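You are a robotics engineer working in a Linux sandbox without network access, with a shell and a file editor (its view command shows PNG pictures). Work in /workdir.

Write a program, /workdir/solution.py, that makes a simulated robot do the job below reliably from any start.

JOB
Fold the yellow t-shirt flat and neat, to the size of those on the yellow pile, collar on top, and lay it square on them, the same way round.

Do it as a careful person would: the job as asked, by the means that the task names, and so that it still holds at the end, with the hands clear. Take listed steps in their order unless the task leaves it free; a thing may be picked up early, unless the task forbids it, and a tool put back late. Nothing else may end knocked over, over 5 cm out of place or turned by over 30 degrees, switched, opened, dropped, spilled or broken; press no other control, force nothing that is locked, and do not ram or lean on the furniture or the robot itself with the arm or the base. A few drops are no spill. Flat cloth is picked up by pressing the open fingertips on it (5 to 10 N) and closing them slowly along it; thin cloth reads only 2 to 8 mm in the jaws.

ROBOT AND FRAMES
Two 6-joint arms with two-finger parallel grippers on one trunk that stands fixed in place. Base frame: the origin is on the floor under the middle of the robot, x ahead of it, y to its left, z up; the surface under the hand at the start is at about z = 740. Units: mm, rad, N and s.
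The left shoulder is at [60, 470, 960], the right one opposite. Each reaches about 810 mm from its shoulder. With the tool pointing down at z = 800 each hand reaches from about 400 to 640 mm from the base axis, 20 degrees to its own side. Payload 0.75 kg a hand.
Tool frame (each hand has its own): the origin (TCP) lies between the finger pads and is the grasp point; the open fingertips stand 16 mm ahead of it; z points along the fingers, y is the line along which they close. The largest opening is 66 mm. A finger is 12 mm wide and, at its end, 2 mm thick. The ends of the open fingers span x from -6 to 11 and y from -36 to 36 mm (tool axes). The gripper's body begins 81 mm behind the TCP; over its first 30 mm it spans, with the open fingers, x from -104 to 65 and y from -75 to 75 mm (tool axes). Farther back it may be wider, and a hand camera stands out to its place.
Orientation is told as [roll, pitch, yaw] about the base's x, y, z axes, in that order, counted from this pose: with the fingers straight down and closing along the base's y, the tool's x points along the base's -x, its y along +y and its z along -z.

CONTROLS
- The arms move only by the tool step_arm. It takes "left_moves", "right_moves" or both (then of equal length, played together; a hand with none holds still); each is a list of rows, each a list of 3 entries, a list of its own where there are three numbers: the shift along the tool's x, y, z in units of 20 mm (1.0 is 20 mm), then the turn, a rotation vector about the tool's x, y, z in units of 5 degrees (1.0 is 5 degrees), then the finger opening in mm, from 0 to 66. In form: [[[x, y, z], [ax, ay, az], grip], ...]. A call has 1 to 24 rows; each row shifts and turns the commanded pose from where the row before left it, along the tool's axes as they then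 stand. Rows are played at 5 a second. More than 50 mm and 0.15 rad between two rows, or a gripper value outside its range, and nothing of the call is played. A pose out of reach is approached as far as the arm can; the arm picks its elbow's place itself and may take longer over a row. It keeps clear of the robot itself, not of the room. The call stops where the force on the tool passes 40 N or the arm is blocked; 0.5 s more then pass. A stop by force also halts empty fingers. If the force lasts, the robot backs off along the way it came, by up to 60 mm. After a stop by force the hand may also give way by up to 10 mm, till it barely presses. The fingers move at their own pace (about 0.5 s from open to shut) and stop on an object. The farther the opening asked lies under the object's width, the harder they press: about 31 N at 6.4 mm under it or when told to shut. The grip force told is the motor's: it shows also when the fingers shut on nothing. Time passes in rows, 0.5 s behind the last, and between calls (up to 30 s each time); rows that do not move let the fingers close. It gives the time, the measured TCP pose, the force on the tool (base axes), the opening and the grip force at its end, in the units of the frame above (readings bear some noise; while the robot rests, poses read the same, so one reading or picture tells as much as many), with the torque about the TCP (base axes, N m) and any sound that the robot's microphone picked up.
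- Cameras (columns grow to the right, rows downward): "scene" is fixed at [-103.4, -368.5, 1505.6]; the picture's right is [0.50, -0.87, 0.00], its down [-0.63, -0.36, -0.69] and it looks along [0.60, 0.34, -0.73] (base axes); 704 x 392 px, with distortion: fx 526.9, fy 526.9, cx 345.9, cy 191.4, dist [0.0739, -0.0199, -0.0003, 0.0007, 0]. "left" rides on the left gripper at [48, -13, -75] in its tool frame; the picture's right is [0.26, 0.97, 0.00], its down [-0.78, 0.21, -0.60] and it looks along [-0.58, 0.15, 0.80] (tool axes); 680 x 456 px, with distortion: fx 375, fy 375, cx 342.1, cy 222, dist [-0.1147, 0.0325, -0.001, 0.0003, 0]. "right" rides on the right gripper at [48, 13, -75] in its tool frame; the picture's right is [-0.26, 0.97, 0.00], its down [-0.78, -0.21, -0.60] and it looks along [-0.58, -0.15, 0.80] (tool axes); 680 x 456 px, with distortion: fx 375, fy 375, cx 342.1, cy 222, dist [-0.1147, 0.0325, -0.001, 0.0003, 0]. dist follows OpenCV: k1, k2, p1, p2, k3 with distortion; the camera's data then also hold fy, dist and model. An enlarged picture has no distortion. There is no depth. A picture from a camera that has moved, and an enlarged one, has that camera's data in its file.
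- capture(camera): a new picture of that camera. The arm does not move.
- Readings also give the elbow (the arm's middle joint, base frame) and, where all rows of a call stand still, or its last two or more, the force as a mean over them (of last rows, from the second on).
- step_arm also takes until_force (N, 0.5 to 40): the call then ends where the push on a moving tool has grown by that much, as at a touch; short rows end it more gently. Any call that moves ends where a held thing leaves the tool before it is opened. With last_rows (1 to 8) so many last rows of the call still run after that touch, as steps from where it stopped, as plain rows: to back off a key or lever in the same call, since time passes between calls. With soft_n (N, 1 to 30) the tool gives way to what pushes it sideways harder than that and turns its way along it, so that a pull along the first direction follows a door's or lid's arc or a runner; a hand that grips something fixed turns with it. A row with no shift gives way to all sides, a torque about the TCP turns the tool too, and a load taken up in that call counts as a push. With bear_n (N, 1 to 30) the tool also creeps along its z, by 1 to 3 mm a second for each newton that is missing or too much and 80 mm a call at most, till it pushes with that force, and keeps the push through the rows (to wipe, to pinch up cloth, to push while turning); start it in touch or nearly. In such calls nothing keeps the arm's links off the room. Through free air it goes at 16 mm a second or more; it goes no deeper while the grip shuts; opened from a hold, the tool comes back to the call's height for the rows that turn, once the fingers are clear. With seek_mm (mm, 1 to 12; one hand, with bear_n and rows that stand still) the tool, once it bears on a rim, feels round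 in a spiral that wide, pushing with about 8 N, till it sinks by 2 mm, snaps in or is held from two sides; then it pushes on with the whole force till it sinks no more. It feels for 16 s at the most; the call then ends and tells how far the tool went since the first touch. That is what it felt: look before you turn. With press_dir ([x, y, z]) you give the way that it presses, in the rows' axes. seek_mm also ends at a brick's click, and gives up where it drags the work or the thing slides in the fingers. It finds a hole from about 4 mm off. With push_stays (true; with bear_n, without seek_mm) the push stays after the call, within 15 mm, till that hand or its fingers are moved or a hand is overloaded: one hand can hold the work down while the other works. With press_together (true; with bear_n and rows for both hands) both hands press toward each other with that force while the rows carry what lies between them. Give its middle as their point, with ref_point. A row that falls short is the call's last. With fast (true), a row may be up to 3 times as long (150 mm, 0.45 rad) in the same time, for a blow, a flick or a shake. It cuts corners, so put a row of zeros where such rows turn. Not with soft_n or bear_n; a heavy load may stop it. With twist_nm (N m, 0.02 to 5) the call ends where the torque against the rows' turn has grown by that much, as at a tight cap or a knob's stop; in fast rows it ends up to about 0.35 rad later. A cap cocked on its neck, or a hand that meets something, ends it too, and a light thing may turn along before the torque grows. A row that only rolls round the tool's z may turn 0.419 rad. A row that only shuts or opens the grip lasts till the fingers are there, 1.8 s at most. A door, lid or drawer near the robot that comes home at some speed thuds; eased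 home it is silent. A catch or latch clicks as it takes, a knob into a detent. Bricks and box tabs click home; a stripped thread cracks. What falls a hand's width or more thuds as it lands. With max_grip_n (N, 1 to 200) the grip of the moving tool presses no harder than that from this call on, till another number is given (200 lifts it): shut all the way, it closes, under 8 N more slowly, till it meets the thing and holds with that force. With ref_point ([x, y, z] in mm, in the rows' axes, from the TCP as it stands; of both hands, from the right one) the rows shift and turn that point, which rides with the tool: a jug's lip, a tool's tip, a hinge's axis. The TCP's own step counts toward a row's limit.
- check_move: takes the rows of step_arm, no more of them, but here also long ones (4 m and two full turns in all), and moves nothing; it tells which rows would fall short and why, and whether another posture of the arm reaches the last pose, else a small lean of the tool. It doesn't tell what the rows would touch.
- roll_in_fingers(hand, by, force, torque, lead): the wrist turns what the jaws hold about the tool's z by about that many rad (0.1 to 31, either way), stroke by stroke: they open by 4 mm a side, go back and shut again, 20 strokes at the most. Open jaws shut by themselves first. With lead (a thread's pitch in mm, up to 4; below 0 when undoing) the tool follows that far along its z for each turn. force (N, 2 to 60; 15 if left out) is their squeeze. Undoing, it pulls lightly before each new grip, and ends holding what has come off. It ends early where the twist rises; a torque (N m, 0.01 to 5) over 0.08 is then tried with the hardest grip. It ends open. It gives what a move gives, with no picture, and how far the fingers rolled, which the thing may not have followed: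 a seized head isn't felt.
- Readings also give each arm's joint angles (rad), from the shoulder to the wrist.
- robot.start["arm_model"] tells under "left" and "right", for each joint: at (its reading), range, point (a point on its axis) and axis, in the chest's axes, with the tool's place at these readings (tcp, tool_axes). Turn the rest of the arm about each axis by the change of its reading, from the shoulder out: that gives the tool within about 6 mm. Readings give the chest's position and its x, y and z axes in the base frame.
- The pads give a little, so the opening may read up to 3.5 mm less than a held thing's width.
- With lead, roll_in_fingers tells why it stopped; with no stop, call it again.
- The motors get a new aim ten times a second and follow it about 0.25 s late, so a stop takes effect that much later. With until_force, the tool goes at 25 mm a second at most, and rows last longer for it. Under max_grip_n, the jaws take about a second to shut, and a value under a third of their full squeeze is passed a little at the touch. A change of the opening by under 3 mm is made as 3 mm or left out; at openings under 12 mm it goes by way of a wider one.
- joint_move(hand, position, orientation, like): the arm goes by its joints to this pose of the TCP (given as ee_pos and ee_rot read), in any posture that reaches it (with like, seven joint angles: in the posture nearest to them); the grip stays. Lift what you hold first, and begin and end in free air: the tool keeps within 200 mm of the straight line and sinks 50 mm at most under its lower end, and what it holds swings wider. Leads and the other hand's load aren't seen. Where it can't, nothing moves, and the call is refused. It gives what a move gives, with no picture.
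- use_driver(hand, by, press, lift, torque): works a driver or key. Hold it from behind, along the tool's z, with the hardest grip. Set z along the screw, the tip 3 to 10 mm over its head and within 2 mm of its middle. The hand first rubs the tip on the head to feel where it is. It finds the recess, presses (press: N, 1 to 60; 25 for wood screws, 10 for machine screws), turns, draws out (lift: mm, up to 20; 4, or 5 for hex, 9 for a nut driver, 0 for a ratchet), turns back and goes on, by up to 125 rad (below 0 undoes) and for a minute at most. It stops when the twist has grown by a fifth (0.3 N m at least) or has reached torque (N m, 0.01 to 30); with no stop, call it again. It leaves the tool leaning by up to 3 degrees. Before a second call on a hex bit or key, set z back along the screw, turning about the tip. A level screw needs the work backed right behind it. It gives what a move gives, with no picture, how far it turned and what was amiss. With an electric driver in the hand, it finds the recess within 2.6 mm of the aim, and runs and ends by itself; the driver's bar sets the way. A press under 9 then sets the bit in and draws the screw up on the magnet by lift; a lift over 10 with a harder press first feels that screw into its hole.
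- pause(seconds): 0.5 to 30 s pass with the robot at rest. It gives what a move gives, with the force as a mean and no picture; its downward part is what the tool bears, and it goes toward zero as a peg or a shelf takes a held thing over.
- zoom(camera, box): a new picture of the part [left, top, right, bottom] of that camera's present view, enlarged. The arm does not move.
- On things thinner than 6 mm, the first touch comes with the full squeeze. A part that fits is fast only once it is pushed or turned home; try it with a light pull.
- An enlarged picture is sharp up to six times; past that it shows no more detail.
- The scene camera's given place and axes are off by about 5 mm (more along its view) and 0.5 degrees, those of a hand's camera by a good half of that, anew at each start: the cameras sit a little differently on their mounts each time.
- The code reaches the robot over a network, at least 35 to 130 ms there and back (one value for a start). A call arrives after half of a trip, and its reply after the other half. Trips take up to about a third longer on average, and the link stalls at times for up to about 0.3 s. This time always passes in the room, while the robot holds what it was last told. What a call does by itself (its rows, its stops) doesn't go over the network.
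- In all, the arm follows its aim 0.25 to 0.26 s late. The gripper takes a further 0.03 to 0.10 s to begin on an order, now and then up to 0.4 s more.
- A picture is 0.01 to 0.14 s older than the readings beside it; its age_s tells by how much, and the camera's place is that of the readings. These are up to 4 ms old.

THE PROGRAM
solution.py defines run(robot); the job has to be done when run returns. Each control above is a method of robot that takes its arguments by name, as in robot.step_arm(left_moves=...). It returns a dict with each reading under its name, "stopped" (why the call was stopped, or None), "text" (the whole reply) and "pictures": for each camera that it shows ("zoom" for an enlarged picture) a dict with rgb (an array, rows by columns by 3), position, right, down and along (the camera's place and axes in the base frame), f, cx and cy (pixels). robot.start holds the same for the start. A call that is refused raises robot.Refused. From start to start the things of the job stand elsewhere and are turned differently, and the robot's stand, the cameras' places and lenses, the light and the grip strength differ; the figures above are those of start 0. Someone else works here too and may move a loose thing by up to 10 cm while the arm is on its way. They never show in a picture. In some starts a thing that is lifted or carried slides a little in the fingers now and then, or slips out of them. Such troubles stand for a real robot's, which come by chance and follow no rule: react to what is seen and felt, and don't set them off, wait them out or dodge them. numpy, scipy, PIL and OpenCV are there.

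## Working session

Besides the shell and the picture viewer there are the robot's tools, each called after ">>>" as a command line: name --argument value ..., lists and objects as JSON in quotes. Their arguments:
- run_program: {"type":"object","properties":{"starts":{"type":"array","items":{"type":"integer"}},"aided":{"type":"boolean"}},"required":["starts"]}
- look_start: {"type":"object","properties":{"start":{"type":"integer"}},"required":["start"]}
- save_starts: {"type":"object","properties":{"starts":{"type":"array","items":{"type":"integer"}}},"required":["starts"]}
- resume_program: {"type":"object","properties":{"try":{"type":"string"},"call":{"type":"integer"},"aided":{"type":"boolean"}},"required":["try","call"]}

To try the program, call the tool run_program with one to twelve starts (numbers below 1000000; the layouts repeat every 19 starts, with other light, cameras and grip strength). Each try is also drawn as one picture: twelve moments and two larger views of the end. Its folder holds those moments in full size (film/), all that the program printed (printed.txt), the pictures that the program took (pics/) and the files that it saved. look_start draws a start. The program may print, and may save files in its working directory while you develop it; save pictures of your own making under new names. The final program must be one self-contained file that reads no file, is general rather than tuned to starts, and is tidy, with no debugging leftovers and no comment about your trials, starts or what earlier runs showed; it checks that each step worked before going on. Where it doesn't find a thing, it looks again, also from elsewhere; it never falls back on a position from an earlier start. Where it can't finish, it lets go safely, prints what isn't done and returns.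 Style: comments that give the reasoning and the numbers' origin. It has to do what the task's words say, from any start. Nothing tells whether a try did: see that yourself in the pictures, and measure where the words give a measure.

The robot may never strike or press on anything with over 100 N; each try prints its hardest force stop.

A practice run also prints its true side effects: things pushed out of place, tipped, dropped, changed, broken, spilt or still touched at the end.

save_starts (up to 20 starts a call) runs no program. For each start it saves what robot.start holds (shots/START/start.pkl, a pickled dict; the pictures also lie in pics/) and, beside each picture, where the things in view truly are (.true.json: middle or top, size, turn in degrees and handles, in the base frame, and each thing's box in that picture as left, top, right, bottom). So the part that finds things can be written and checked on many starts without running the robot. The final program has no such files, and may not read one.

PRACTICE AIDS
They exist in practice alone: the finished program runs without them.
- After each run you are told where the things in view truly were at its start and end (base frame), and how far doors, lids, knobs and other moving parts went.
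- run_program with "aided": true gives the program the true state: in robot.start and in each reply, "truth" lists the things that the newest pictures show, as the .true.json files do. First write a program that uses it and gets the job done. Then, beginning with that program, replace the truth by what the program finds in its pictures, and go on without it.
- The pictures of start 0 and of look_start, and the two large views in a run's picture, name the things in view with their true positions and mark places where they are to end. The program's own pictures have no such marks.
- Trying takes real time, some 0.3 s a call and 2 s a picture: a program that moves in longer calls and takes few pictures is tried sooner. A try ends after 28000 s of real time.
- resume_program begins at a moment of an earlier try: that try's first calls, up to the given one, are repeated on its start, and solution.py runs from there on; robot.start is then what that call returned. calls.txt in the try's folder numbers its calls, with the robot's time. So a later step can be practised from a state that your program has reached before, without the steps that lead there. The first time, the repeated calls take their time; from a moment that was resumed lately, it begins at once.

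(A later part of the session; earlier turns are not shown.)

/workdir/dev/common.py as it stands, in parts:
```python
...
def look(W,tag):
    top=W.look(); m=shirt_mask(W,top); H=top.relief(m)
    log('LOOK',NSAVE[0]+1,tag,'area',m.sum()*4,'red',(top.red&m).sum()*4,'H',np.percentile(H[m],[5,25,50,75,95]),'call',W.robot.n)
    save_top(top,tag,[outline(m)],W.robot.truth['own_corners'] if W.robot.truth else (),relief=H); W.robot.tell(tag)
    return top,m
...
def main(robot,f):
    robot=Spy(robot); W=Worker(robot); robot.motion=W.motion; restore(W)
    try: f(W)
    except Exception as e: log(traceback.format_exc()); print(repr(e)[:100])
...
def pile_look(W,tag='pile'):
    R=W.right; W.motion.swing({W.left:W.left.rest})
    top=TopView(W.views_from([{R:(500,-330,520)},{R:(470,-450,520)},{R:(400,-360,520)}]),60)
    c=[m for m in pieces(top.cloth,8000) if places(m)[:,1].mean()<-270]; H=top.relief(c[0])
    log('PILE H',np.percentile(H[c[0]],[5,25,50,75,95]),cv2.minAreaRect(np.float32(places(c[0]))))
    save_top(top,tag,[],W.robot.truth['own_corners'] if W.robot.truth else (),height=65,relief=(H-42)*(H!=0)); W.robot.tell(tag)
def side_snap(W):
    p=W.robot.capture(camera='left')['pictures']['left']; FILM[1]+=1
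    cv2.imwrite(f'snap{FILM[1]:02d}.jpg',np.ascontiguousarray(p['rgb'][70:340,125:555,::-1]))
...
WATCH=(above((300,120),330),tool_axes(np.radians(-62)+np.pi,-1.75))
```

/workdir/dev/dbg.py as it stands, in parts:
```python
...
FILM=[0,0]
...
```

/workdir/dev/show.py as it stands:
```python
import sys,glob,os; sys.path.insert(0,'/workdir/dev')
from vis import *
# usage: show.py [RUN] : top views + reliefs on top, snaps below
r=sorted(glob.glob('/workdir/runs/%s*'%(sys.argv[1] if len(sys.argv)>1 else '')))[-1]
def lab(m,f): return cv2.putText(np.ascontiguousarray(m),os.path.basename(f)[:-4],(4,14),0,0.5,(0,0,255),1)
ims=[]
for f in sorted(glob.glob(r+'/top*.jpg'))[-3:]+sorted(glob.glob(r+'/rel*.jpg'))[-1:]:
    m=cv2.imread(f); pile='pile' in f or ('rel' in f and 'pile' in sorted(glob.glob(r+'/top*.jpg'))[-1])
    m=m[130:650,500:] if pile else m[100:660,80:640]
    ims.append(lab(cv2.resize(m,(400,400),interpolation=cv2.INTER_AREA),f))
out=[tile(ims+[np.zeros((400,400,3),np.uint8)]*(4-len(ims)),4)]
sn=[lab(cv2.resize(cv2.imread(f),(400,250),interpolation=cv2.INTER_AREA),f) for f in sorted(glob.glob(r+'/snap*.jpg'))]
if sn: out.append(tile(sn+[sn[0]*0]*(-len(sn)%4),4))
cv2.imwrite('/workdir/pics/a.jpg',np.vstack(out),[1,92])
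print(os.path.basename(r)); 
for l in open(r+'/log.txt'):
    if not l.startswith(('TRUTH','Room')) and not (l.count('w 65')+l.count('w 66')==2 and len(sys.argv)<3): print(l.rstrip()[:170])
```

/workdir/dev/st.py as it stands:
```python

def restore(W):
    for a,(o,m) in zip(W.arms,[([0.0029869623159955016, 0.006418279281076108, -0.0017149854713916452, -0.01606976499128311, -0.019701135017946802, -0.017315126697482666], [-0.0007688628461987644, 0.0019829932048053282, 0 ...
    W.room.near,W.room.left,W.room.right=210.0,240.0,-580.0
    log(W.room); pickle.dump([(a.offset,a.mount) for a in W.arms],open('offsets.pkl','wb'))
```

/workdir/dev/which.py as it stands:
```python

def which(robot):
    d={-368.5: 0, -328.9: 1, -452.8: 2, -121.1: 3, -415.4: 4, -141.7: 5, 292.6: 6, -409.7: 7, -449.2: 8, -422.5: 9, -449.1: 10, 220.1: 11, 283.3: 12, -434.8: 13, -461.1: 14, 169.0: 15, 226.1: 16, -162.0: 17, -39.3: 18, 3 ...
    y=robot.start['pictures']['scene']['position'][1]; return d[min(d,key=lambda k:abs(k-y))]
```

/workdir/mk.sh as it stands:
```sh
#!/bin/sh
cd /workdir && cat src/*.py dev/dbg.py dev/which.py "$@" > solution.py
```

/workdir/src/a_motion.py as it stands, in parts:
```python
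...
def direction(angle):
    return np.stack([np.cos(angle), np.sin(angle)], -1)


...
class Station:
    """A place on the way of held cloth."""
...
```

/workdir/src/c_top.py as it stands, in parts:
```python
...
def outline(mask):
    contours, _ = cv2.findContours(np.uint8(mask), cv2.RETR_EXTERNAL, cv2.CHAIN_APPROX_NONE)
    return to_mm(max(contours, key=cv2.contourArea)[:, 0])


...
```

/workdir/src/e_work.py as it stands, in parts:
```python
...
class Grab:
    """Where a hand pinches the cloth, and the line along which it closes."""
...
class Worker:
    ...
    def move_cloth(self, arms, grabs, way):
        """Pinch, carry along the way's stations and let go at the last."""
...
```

```bash
cd /workdir; python3 dev/show.py | sed 's/| l at.*| r/| r/' | grep -v pose
```

```text
019_start5
MOVE ['right'] [(array([455.,  62.]), -46.0)] to [[405, -425, 58]]
  plan cost 0.71 cpu 0.4 [('r', 'off', 0.0, 'z0', array([0.4, 0.3]), 'z1', array([-0.4,  0.3]))]
  #1 rows 18 t 286.2 real 2 | r at [455  57 825] err [ 0 -5  5] F [-6 -9  2] w 44.2
  #2 rows 2 t 287.2 real 4 | r at [456  60 768] err [ 1 -3  3] F [-6 -9  3] w 44.2
  #3 rows 3 t 288.4 real 10 | r at [459  66 750] err [ 5  1 14] F [0 0 5] w 44.2
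  #4 rows 1 t 289.1 real 13 | r at [459  66 749] err [ 5  1 15] F [-4 -7  9] w 43.8
  #5 rows 8 t 291.3 real 25 | r at [454  70 749] err [ 0  6 13] F [2 4 6] w 6.7
  #6 rows 2 t 292.4 real 32 | r at [452  64 750] err [-3  2 -5] F [ 5 11 -2] w 6.4
  #7 rows 5 t 294.2 real 41 | r at [512   5 761] err [-1  0  3] F [-5 -4  0] w 6.4
  #9 rows 5 t 295.9 real 51 | r at [570 -54 767] err [0 0 5] F [-12 -10   1] w 6.4
  #11 rows 5 t 297.6 real 61 | r at [ 617 -128  764] err [-3 -1 -6] F [-2 -2 -1] w 6.4
  #13 rows 5 t 299.4 real 71 | r at [ 654 -199  770] err [ -3   1 -15] F [16  8 -5] w 6.1
  #15 rows 5 t 301.2 real 84 | r at [ 666 -277  791] err [ -4   2 -14] F [14  5 -2] w 6.1
  #17 rows 5 t 302.9 real 96 | r at [ 657 -365  791] err [ -3   5 -14] F [13  3 -4] w 6.1
  #19 rows 5 t 304.6 real 112 | r at [ 603 -423  793] err [  1   5 -12] F [12  2 -2] w 6.1
  #21 rows 5 t 306.3 real 130 | r at [ 531 -447  794] err [ 1  3 -9] F [10  0 -3] w 6.1
  #23 rows 5 t 308.0 real 148 | r at [ 454 -441  793] err [ 2  0 -7] F [ 9  0 -3] w 6.1
  #25 rows 3 t 309.3 real 158 | r at [ 409 -426  798] err [ 4 -1  0] F [ 5  0 -1] w 6.1
  #27 rows 7 t 311.4 real 172 | r at [ 413 -434  895] err [ -6   3 -13] F [ 0  1 -4] w 30.1
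  #28 rows 3 t 312.6 real 175 | r at [ 414 -434  896] err [ -5   3 -12] F [ 1  1 -4] w 30.1
PILE H [26.7 33.7 38.9 54.9 67.1] ((417.67462158203125, -349.5517578125), (226.78219604492188, 353.7784423828125), 59.47029495239258)
```

View /workdir/pics/a.jpg

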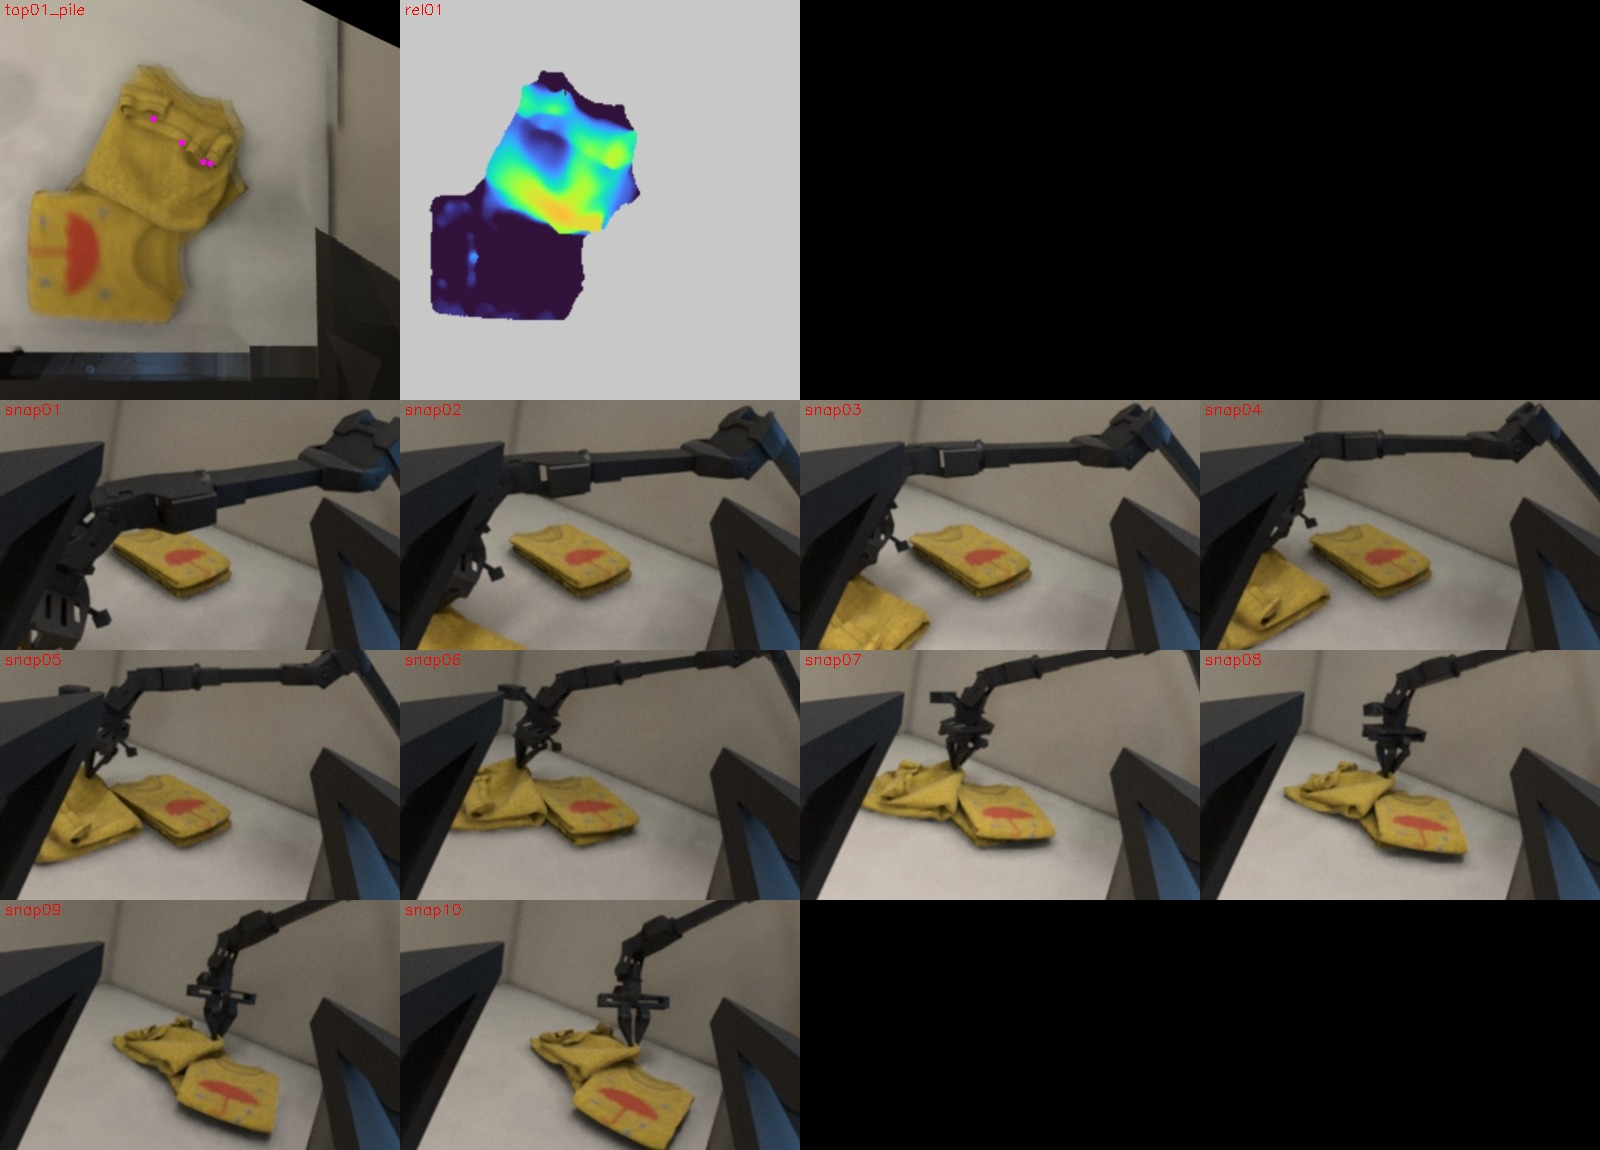

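```bash
cd /workdir && cat > dev/g4.py <<'E'

def transfer(W):
    M=W.motion; L,R=W.arms; W.room.right=-610; rad=np.radians
    st=lambda x,y,h,tw=0:Station([(x,y,h)],rad(tw),step=22)
    W.move_cloth([R],[Grab(np.array([380.,54]),direction(rad(-90)),44)],[st(345,-185,12)])
    top,m=look(W,'packet'); P=outline(m); d=direction(rad(-50)); c=P[np.argmax(P@d)]
    L.rest=WATCH
    g=Grab(c-18*d,d,44)
    way=[st(430,-235,110),st(500,-335,120),st(560,-415,100),st(598,-465,60)]
    FILM[0]=3; globals()['snap']=lambda M:side_snap(W)
    W.move_cloth([R],[g],way); FILM[0]=0; pile_look(W)
def run(robot): main(robot,transfer)
E
./mk.sh dev/st.py dev/common.py dev/g4.py
```

```text
(no output)
```

>>> resume_program --try "015_start5" --call 190 --aided true

```text
start 5: the program ran to its end; ended at 331 s after 43 calls; force stops 0; side effects: none; picture: runs/020_start5/film.png
truly, at the start (base frame, mm): yellow t-shirt middle [458.0, -106.0, 762.0], its own corners (two of the hem, then the upper outer ends) [[420.0, -146.0, 743.0], [460.0, -99.0, 742.0], [512.0, -152.0, 741.0], [375.0, -15.0, 742.0]], the middle of its top edge [488.0, -57.0, 742.0], 22% lying open; folded yellow t-shirt middle [522.0, -367.0, 771.0], turned -103.0 degrees; folded yellow t-shirt middle [518.0, -378.0, 750.0], turned -106.0 degrees
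truly, at the end (base frame, mm): yellow t-shirt middle [530.0, -388.0, 793.0], its own corners (two of the hem, then the upper outer ends) [[600.0, -287.0, 785.0], [480.0, -276.0, 791.0], [588.0, -371.0, 790.0], [540.0, -372.0, 797.0]], the middle of its top edge [520.0, -281.0, 783.0], 26% lying open; folded yellow t-shirt middle [522.0, -368.0, 771.0], turned -103.0 degrees; folded yellow t-shirt middle [518.0, -378.0, 750.0], turned -106.0 degrees
```

```bash
cd /workdir; python3 dev/show.py | sed 's/| l at.*| r/| r/' | grep -v 'pose\|#'
```

```text
020_start5
MOVE ['right'] [(array([380.,  54.]), -90.0)] to [[345, -185, 12]]
  plan cost 0.24 cpu 0.2 [('r', 'off', 0.0, 'z0', array([ 0.3, -0. ]), 'z1', array([ 0. , -0.5]))]
LOOK 1 packet area 35248 red 0 H [ 4.2 16.6 26.4 35.3 46.3] call 14
MOVE ['right'] [(array([ 412.4, -184.2]), -50.0)] to [[598, -465, 60]]
  plan cost 0.10 cpu 0.1 [('r', 'off', 0.0, 'z0', array([-0., -0.]), 'z1', array([0., 0.]))]
PILE H [41.2 57.4 62.  66.3 71.8] ((514.761962890625, -380.9513854980469), (212.16726684570312, 216.81832885742188), 88.75463104248047)
```

View /workdir/pics/a.jpg

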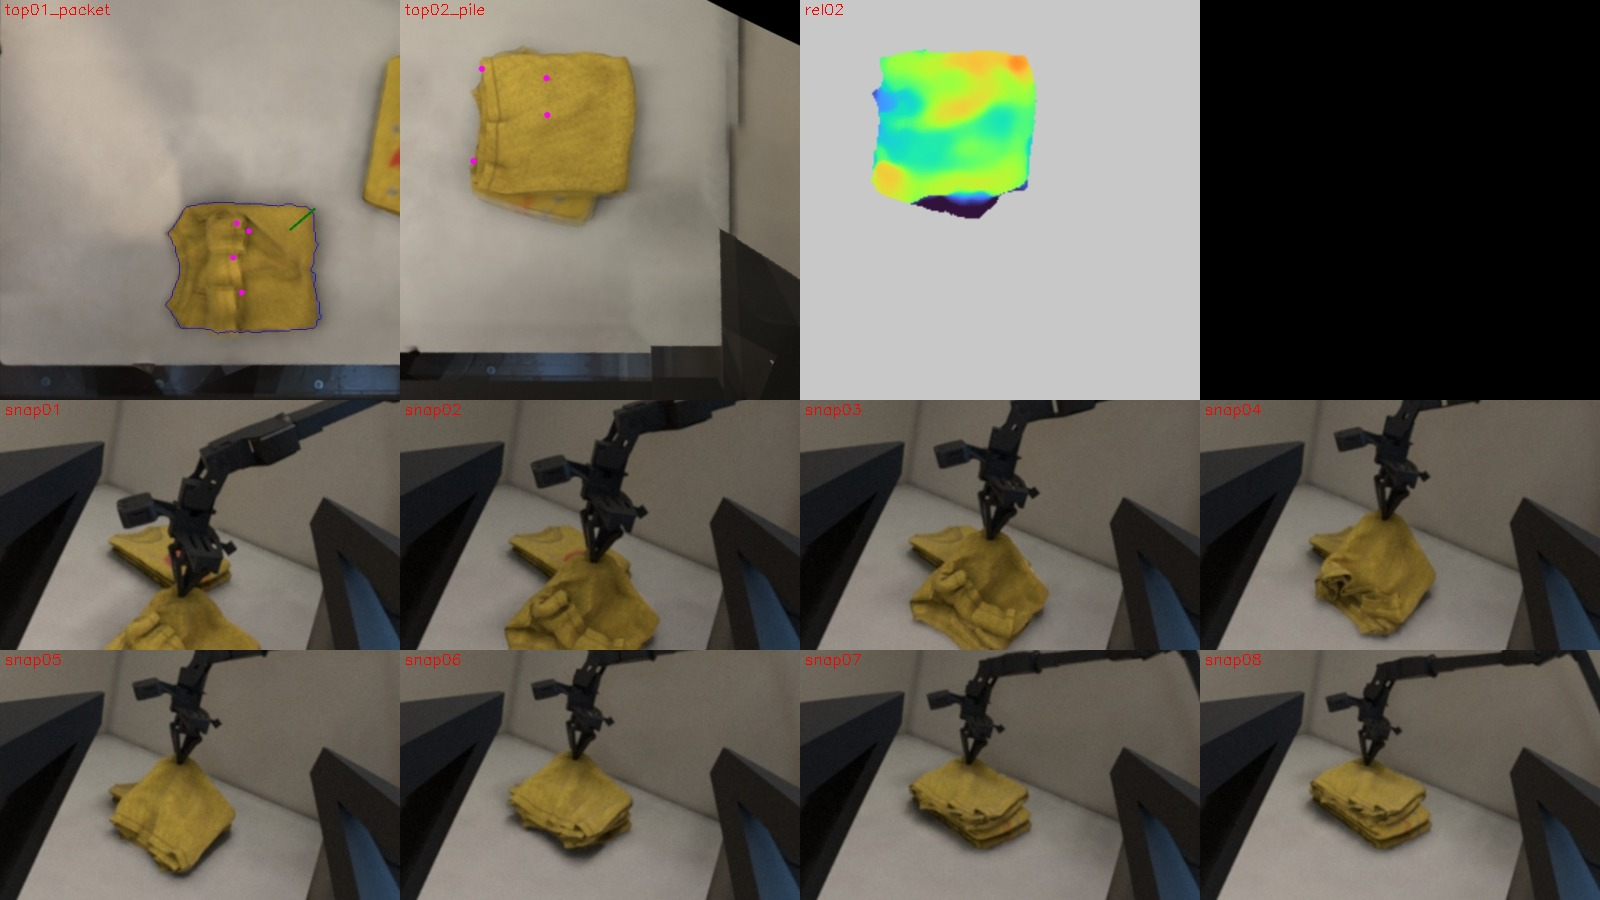

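```bash
cd /workdir && cat > dev/g4.py <<'E'

def transfer(W):
    M=W.motion; L,R=W.arms; W.room.right=-610; rad=np.radians
    st=lambda p,h,tw=0:Station([(*p,h)],rad(tw),step=22)
    L.rest=WATCH; d=direction(rad(-50)); T=np.array([562,-347.])
    g=Grab(np.array([412.4,-184.2]),d,44)
    way=[st((440,-225),110),st((520,-310),130),st((620,-425),140,-5)]+[st(T+155*direction(rad(a)),140,a+50) for a in(-70,-90,-110,-130,-145)]+[st(T+160*direction(rad(-153)),115,-103),st((402,-429),60,-103)]
    FILM[0]=5; globals()['snap']=lambda M:side_snap(W)
    W.move_cloth([R],[g],way); FILM[0]=0; pile_look(W)
def run(robot): main(robot,transfer)
E
./mk.sh dev/st.py dev/common.py dev/g4.py
```

```text
(no output)
```

>>> resume_program --try "020_start5" --call 204 --aided true

```text
start 5: the program ran to its end; ended at 336 s after 31 calls; force stops 0; side effects: none; picture: runs/021_start5/film.png
truly, at the start (base frame, mm): yellow t-shirt middle [458.0, -106.0, 762.0], its own corners (two of the hem, then the upper outer ends) [[420.0, -146.0, 743.0], [460.0, -99.0, 742.0], [512.0, -152.0, 741.0], [375.0, -15.0, 742.0]], the middle of its top edge [488.0, -57.0, 742.0], 22% lying open; folded yellow t-shirt middle [522.0, -367.0, 771.0], turned -103.0 degrees; folded yellow t-shirt middle [518.0, -378.0, 750.0], turned -106.0 degrees
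truly, at the end (base frame, mm): yellow t-shirt middle [481.0, -400.0, 805.0], its own corners (two of the hem, then the upper outer ends) [[560.0, -467.0, 785.0], [592.0, -350.0, 793.0], [478.0, -441.0, 795.0], [496.0, -402.0, 820.0]], the middle of its top edge [581.0, -397.0, 783.0], 19% lying open; folded yellow t-shirt middle [522.0, -368.0, 771.0], turned -103.0 degrees; folded yellow t-shirt middle [518.0, -378.0, 750.0], turned -106.0 degrees
```

```bash
cd /workdir; python3 dev/show.py | sed 's/| l at.*| r/| r/' | grep -v 'pose\|#'
```

```text
021_start5
MOVE ['right'] [(array([ 412.4, -184.2]), -50.0)] to [[402, -429, 60]]
  plan cost 0.43 cpu 0.5 [('r', 'off', 0.0, 'z0', array([0., 0.]), 'z1', array([-0.2,  0.3]))]
PILE H [32.2 41.9 67.4 83.8 92. ] ((498.73077392578125, -378.34613037109375), (196.50836181640625, 232.98597717285156), 78.69007110595703)
```

View /workdir/pics/a.jpg

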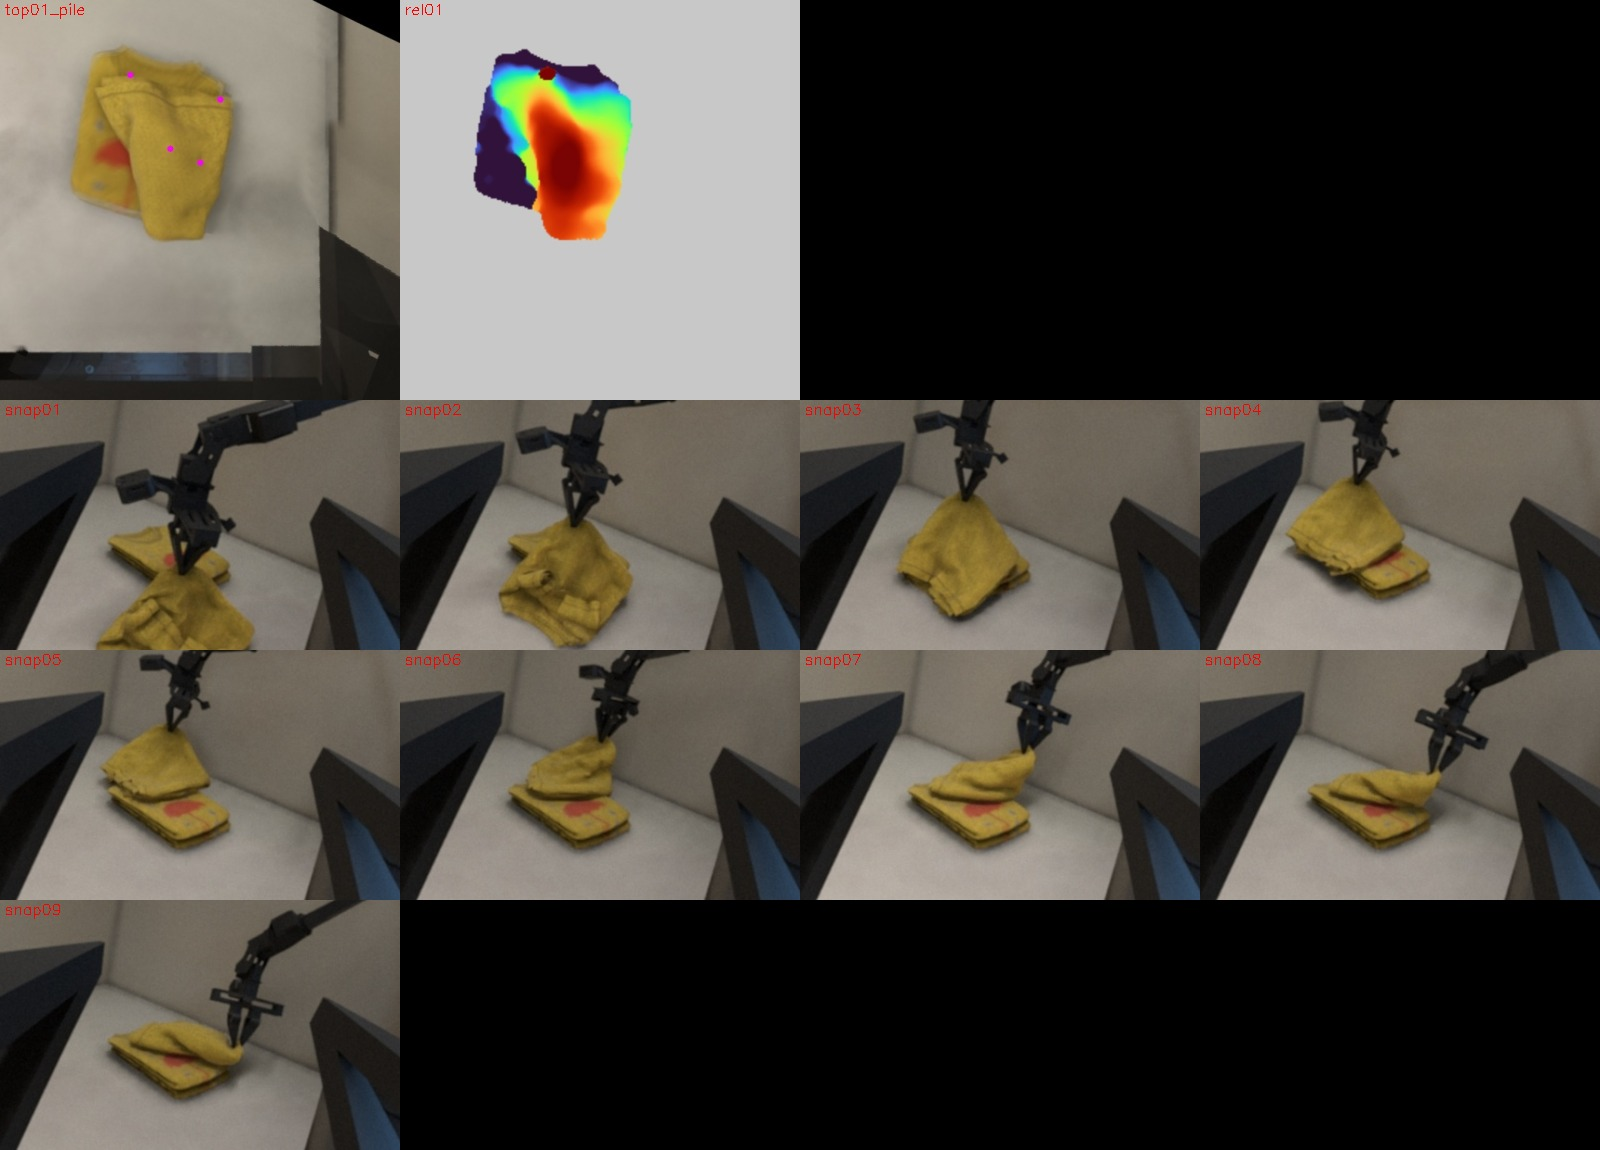

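```bash
cd /workdir && cat > dev/g5.py <<'E'

def flip(W):
    M=W.motion; L,R=W.arms; rad=np.radians
    grabs=[Grab(np.array([455.,62]),direction(rad(-46)),40),Grab(np.array([309.,54]),direction(rad(46)),40)]
    st=lambda y,h,**k:Station([(470,y,h),(316,y,h)],rad(-3),step=25,**k)
    FILM[0]=4
    W.move_cloth(W.arms,grabs,[st(-20,110),st(-130,225),st(-100,200),st(0,110),st(110,22,lean=(0,-0.5),care=0.5)]); FILM[0]=0
    look(W,'packet')
def run(robot): main(robot,flip)
E
./mk.sh dev/st.py dev/common.py dev/g5.py; python3 dev/fake.py 5 pics/m5.png; grep plan /tmp/fk/log.txt
```

```text
  plan cost 1.40 cpu 1.7 [('l', 'off', 0.0, 'z0', array([-0., -0.]), 'z1', array([ 0.1, -0.4])), ('r', 'off', 15.0, 'z0', array([-0., -0.]), 'z1', array([-0.1,  0.2]))]
```

>>> resume_program --try "015_start5" --call 190 --aided true

```text
start 5: the program ran to its end; ended at 316 s after 30 calls; force stops 0; side effects: none; picture: runs/022_start5/film.png
truly, at the start (base frame, mm): yellow t-shirt middle [458.0, -106.0, 762.0], its own corners (two of the hem, then the upper outer ends) [[420.0, -146.0, 743.0], [460.0, -99.0, 742.0], [512.0, -152.0, 741.0], [375.0, -15.0, 742.0]], the middle of its top edge [488.0, -57.0, 742.0], 22% lying open; folded yellow t-shirt middle [522.0, -367.0, 771.0], turned -103.0 degrees; folded yellow t-shirt middle [518.0, -378.0, 750.0], turned -106.0 degrees
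truly, at the end (base frame, mm): yellow t-shirt middle [394.0, 36.0, 754.0], its own corners (two of the hem, then the upper outer ends) [[480.0, -43.0, 742.0], [319.0, -52.0, 746.0], [443.0, -3.0, 761.0], [424.0, -5.0, 758.0]], the middle of its top edge [380.0, -72.0, 742.0], 29% lying open; folded yellow t-shirt middle [522.0, -367.0, 771.0], turned -103.0 degrees
```

```bash
cd /workdir; python3 dev/show.py | grep -v 'pose' | tail -14
```

```text
  #4 rows 1 t 291.8 real 20 | l at [457  62 746] err [ 2  1 16] F [-9  9 11] w 40.6 | r at [312  56 744] err [ 5  3 13] F [-1 -2  6] w 39.7
  #5 rows 1 t 292.5 real 26 | l at [457  62 746] err [ 2  1 16] F [-8  9 12] w 40.6 | r at [312  56 744] err [ 5  3 15] F [-2 -6 10] w 39.7
  #6 rows 8 t 294.7 real 42 | l at [458  58 746] err [ 3 -3 14] F [ 2 -3 10] w 6.1 | r at [315  58 743] err [ 8  5 13] F [5 7 7] w 7.4
  #7 rows 2 t 295.7 real 51 | l at [452  62 750] err [-3  0 -5] F [  8 -10  -2] w 5.8 | r at [313  47 746] err [ 5 -7 -9] F [ 1 -2 -2] w 7.0
  #8 rows 4 t 297.1 real 60 | l at [457  11 808] err [ -8   4 -10] F [ 3 -5 -4] w 5.8 | r at [316   1 810] err [ 2 -4 -8] F [ 6 12 -3] w 7.0
  #10 rows 4 t 298.6 real 71 | l at [463 -45 865] err [ -7  -1 -11] F [ 1 -3 -3] w 5.8 | r at [319 -48 871] err [ 3 -3 -5] F [ 6  9 -2] w 7.0
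  #12 rows 4 t 300.3 real 84 | l at [461 -93 910] err [ -9   0 -16] F [ 0 -2 -4] w 5.4 | r at [321 -96 921] err [ 5 -2 -5] F [ 7  9 -2] w 7.0
  #14 rows 4 t 301.8 real 94 | l at [ 461 -118  939] err [ -9  -3 -14] F [-2  1 -4] w 5.4 | r at [ 318 -124  957] err [ 2 -9  4] F [-2 -5 -2] w 7.0
  #16 rows 4 t 303.3 real 102 | l at [463 -54 887] err [-7 -4 -8] F [  9 -12  -2] w 5.4 | r at [319 -57 899] err [ 3 -7  4] F [-2 -6 -1] w 7.0
  #18 rows 4 t 304.8 real 112 | l at [465  18 826] err [-5  0 -9] F [ 8 -9 -3] w 5.4 | r at [322  12 838] err [ 6 -6  3] F [ -4 -10  -1] w 7.0
  #20 rows 4 t 306.3 real 123 | l at [465  88 768] err [-5 -4 -9] F [ 6 -8 -3] w 5.4 | r at [322  86 780] err [ 6 -6  3] F [ -4 -12   2] w 7.0
  #22 rows 1 t 307.3 real 131 | l at [465 106 756] err [-5 -4 -6] F [ 6 -6 -3] w 5.4 | r at [322 105 766] err [ 6 -5  4] F [ -4 -14   2] w 7.0
  #24 rows 7 t 309.4 real 142 | l at [461 125 865] err [-6  2 -9] F [ 0  0 -5] w 30.4 | r at [313  96 859] err [ -4  -6 -17] F [ 1  2 -4] w 29.8
LOOK 1 packet area 41376 red 3824 H [ 3.6 18.3 23.6 26.9 34.2] call 30
```

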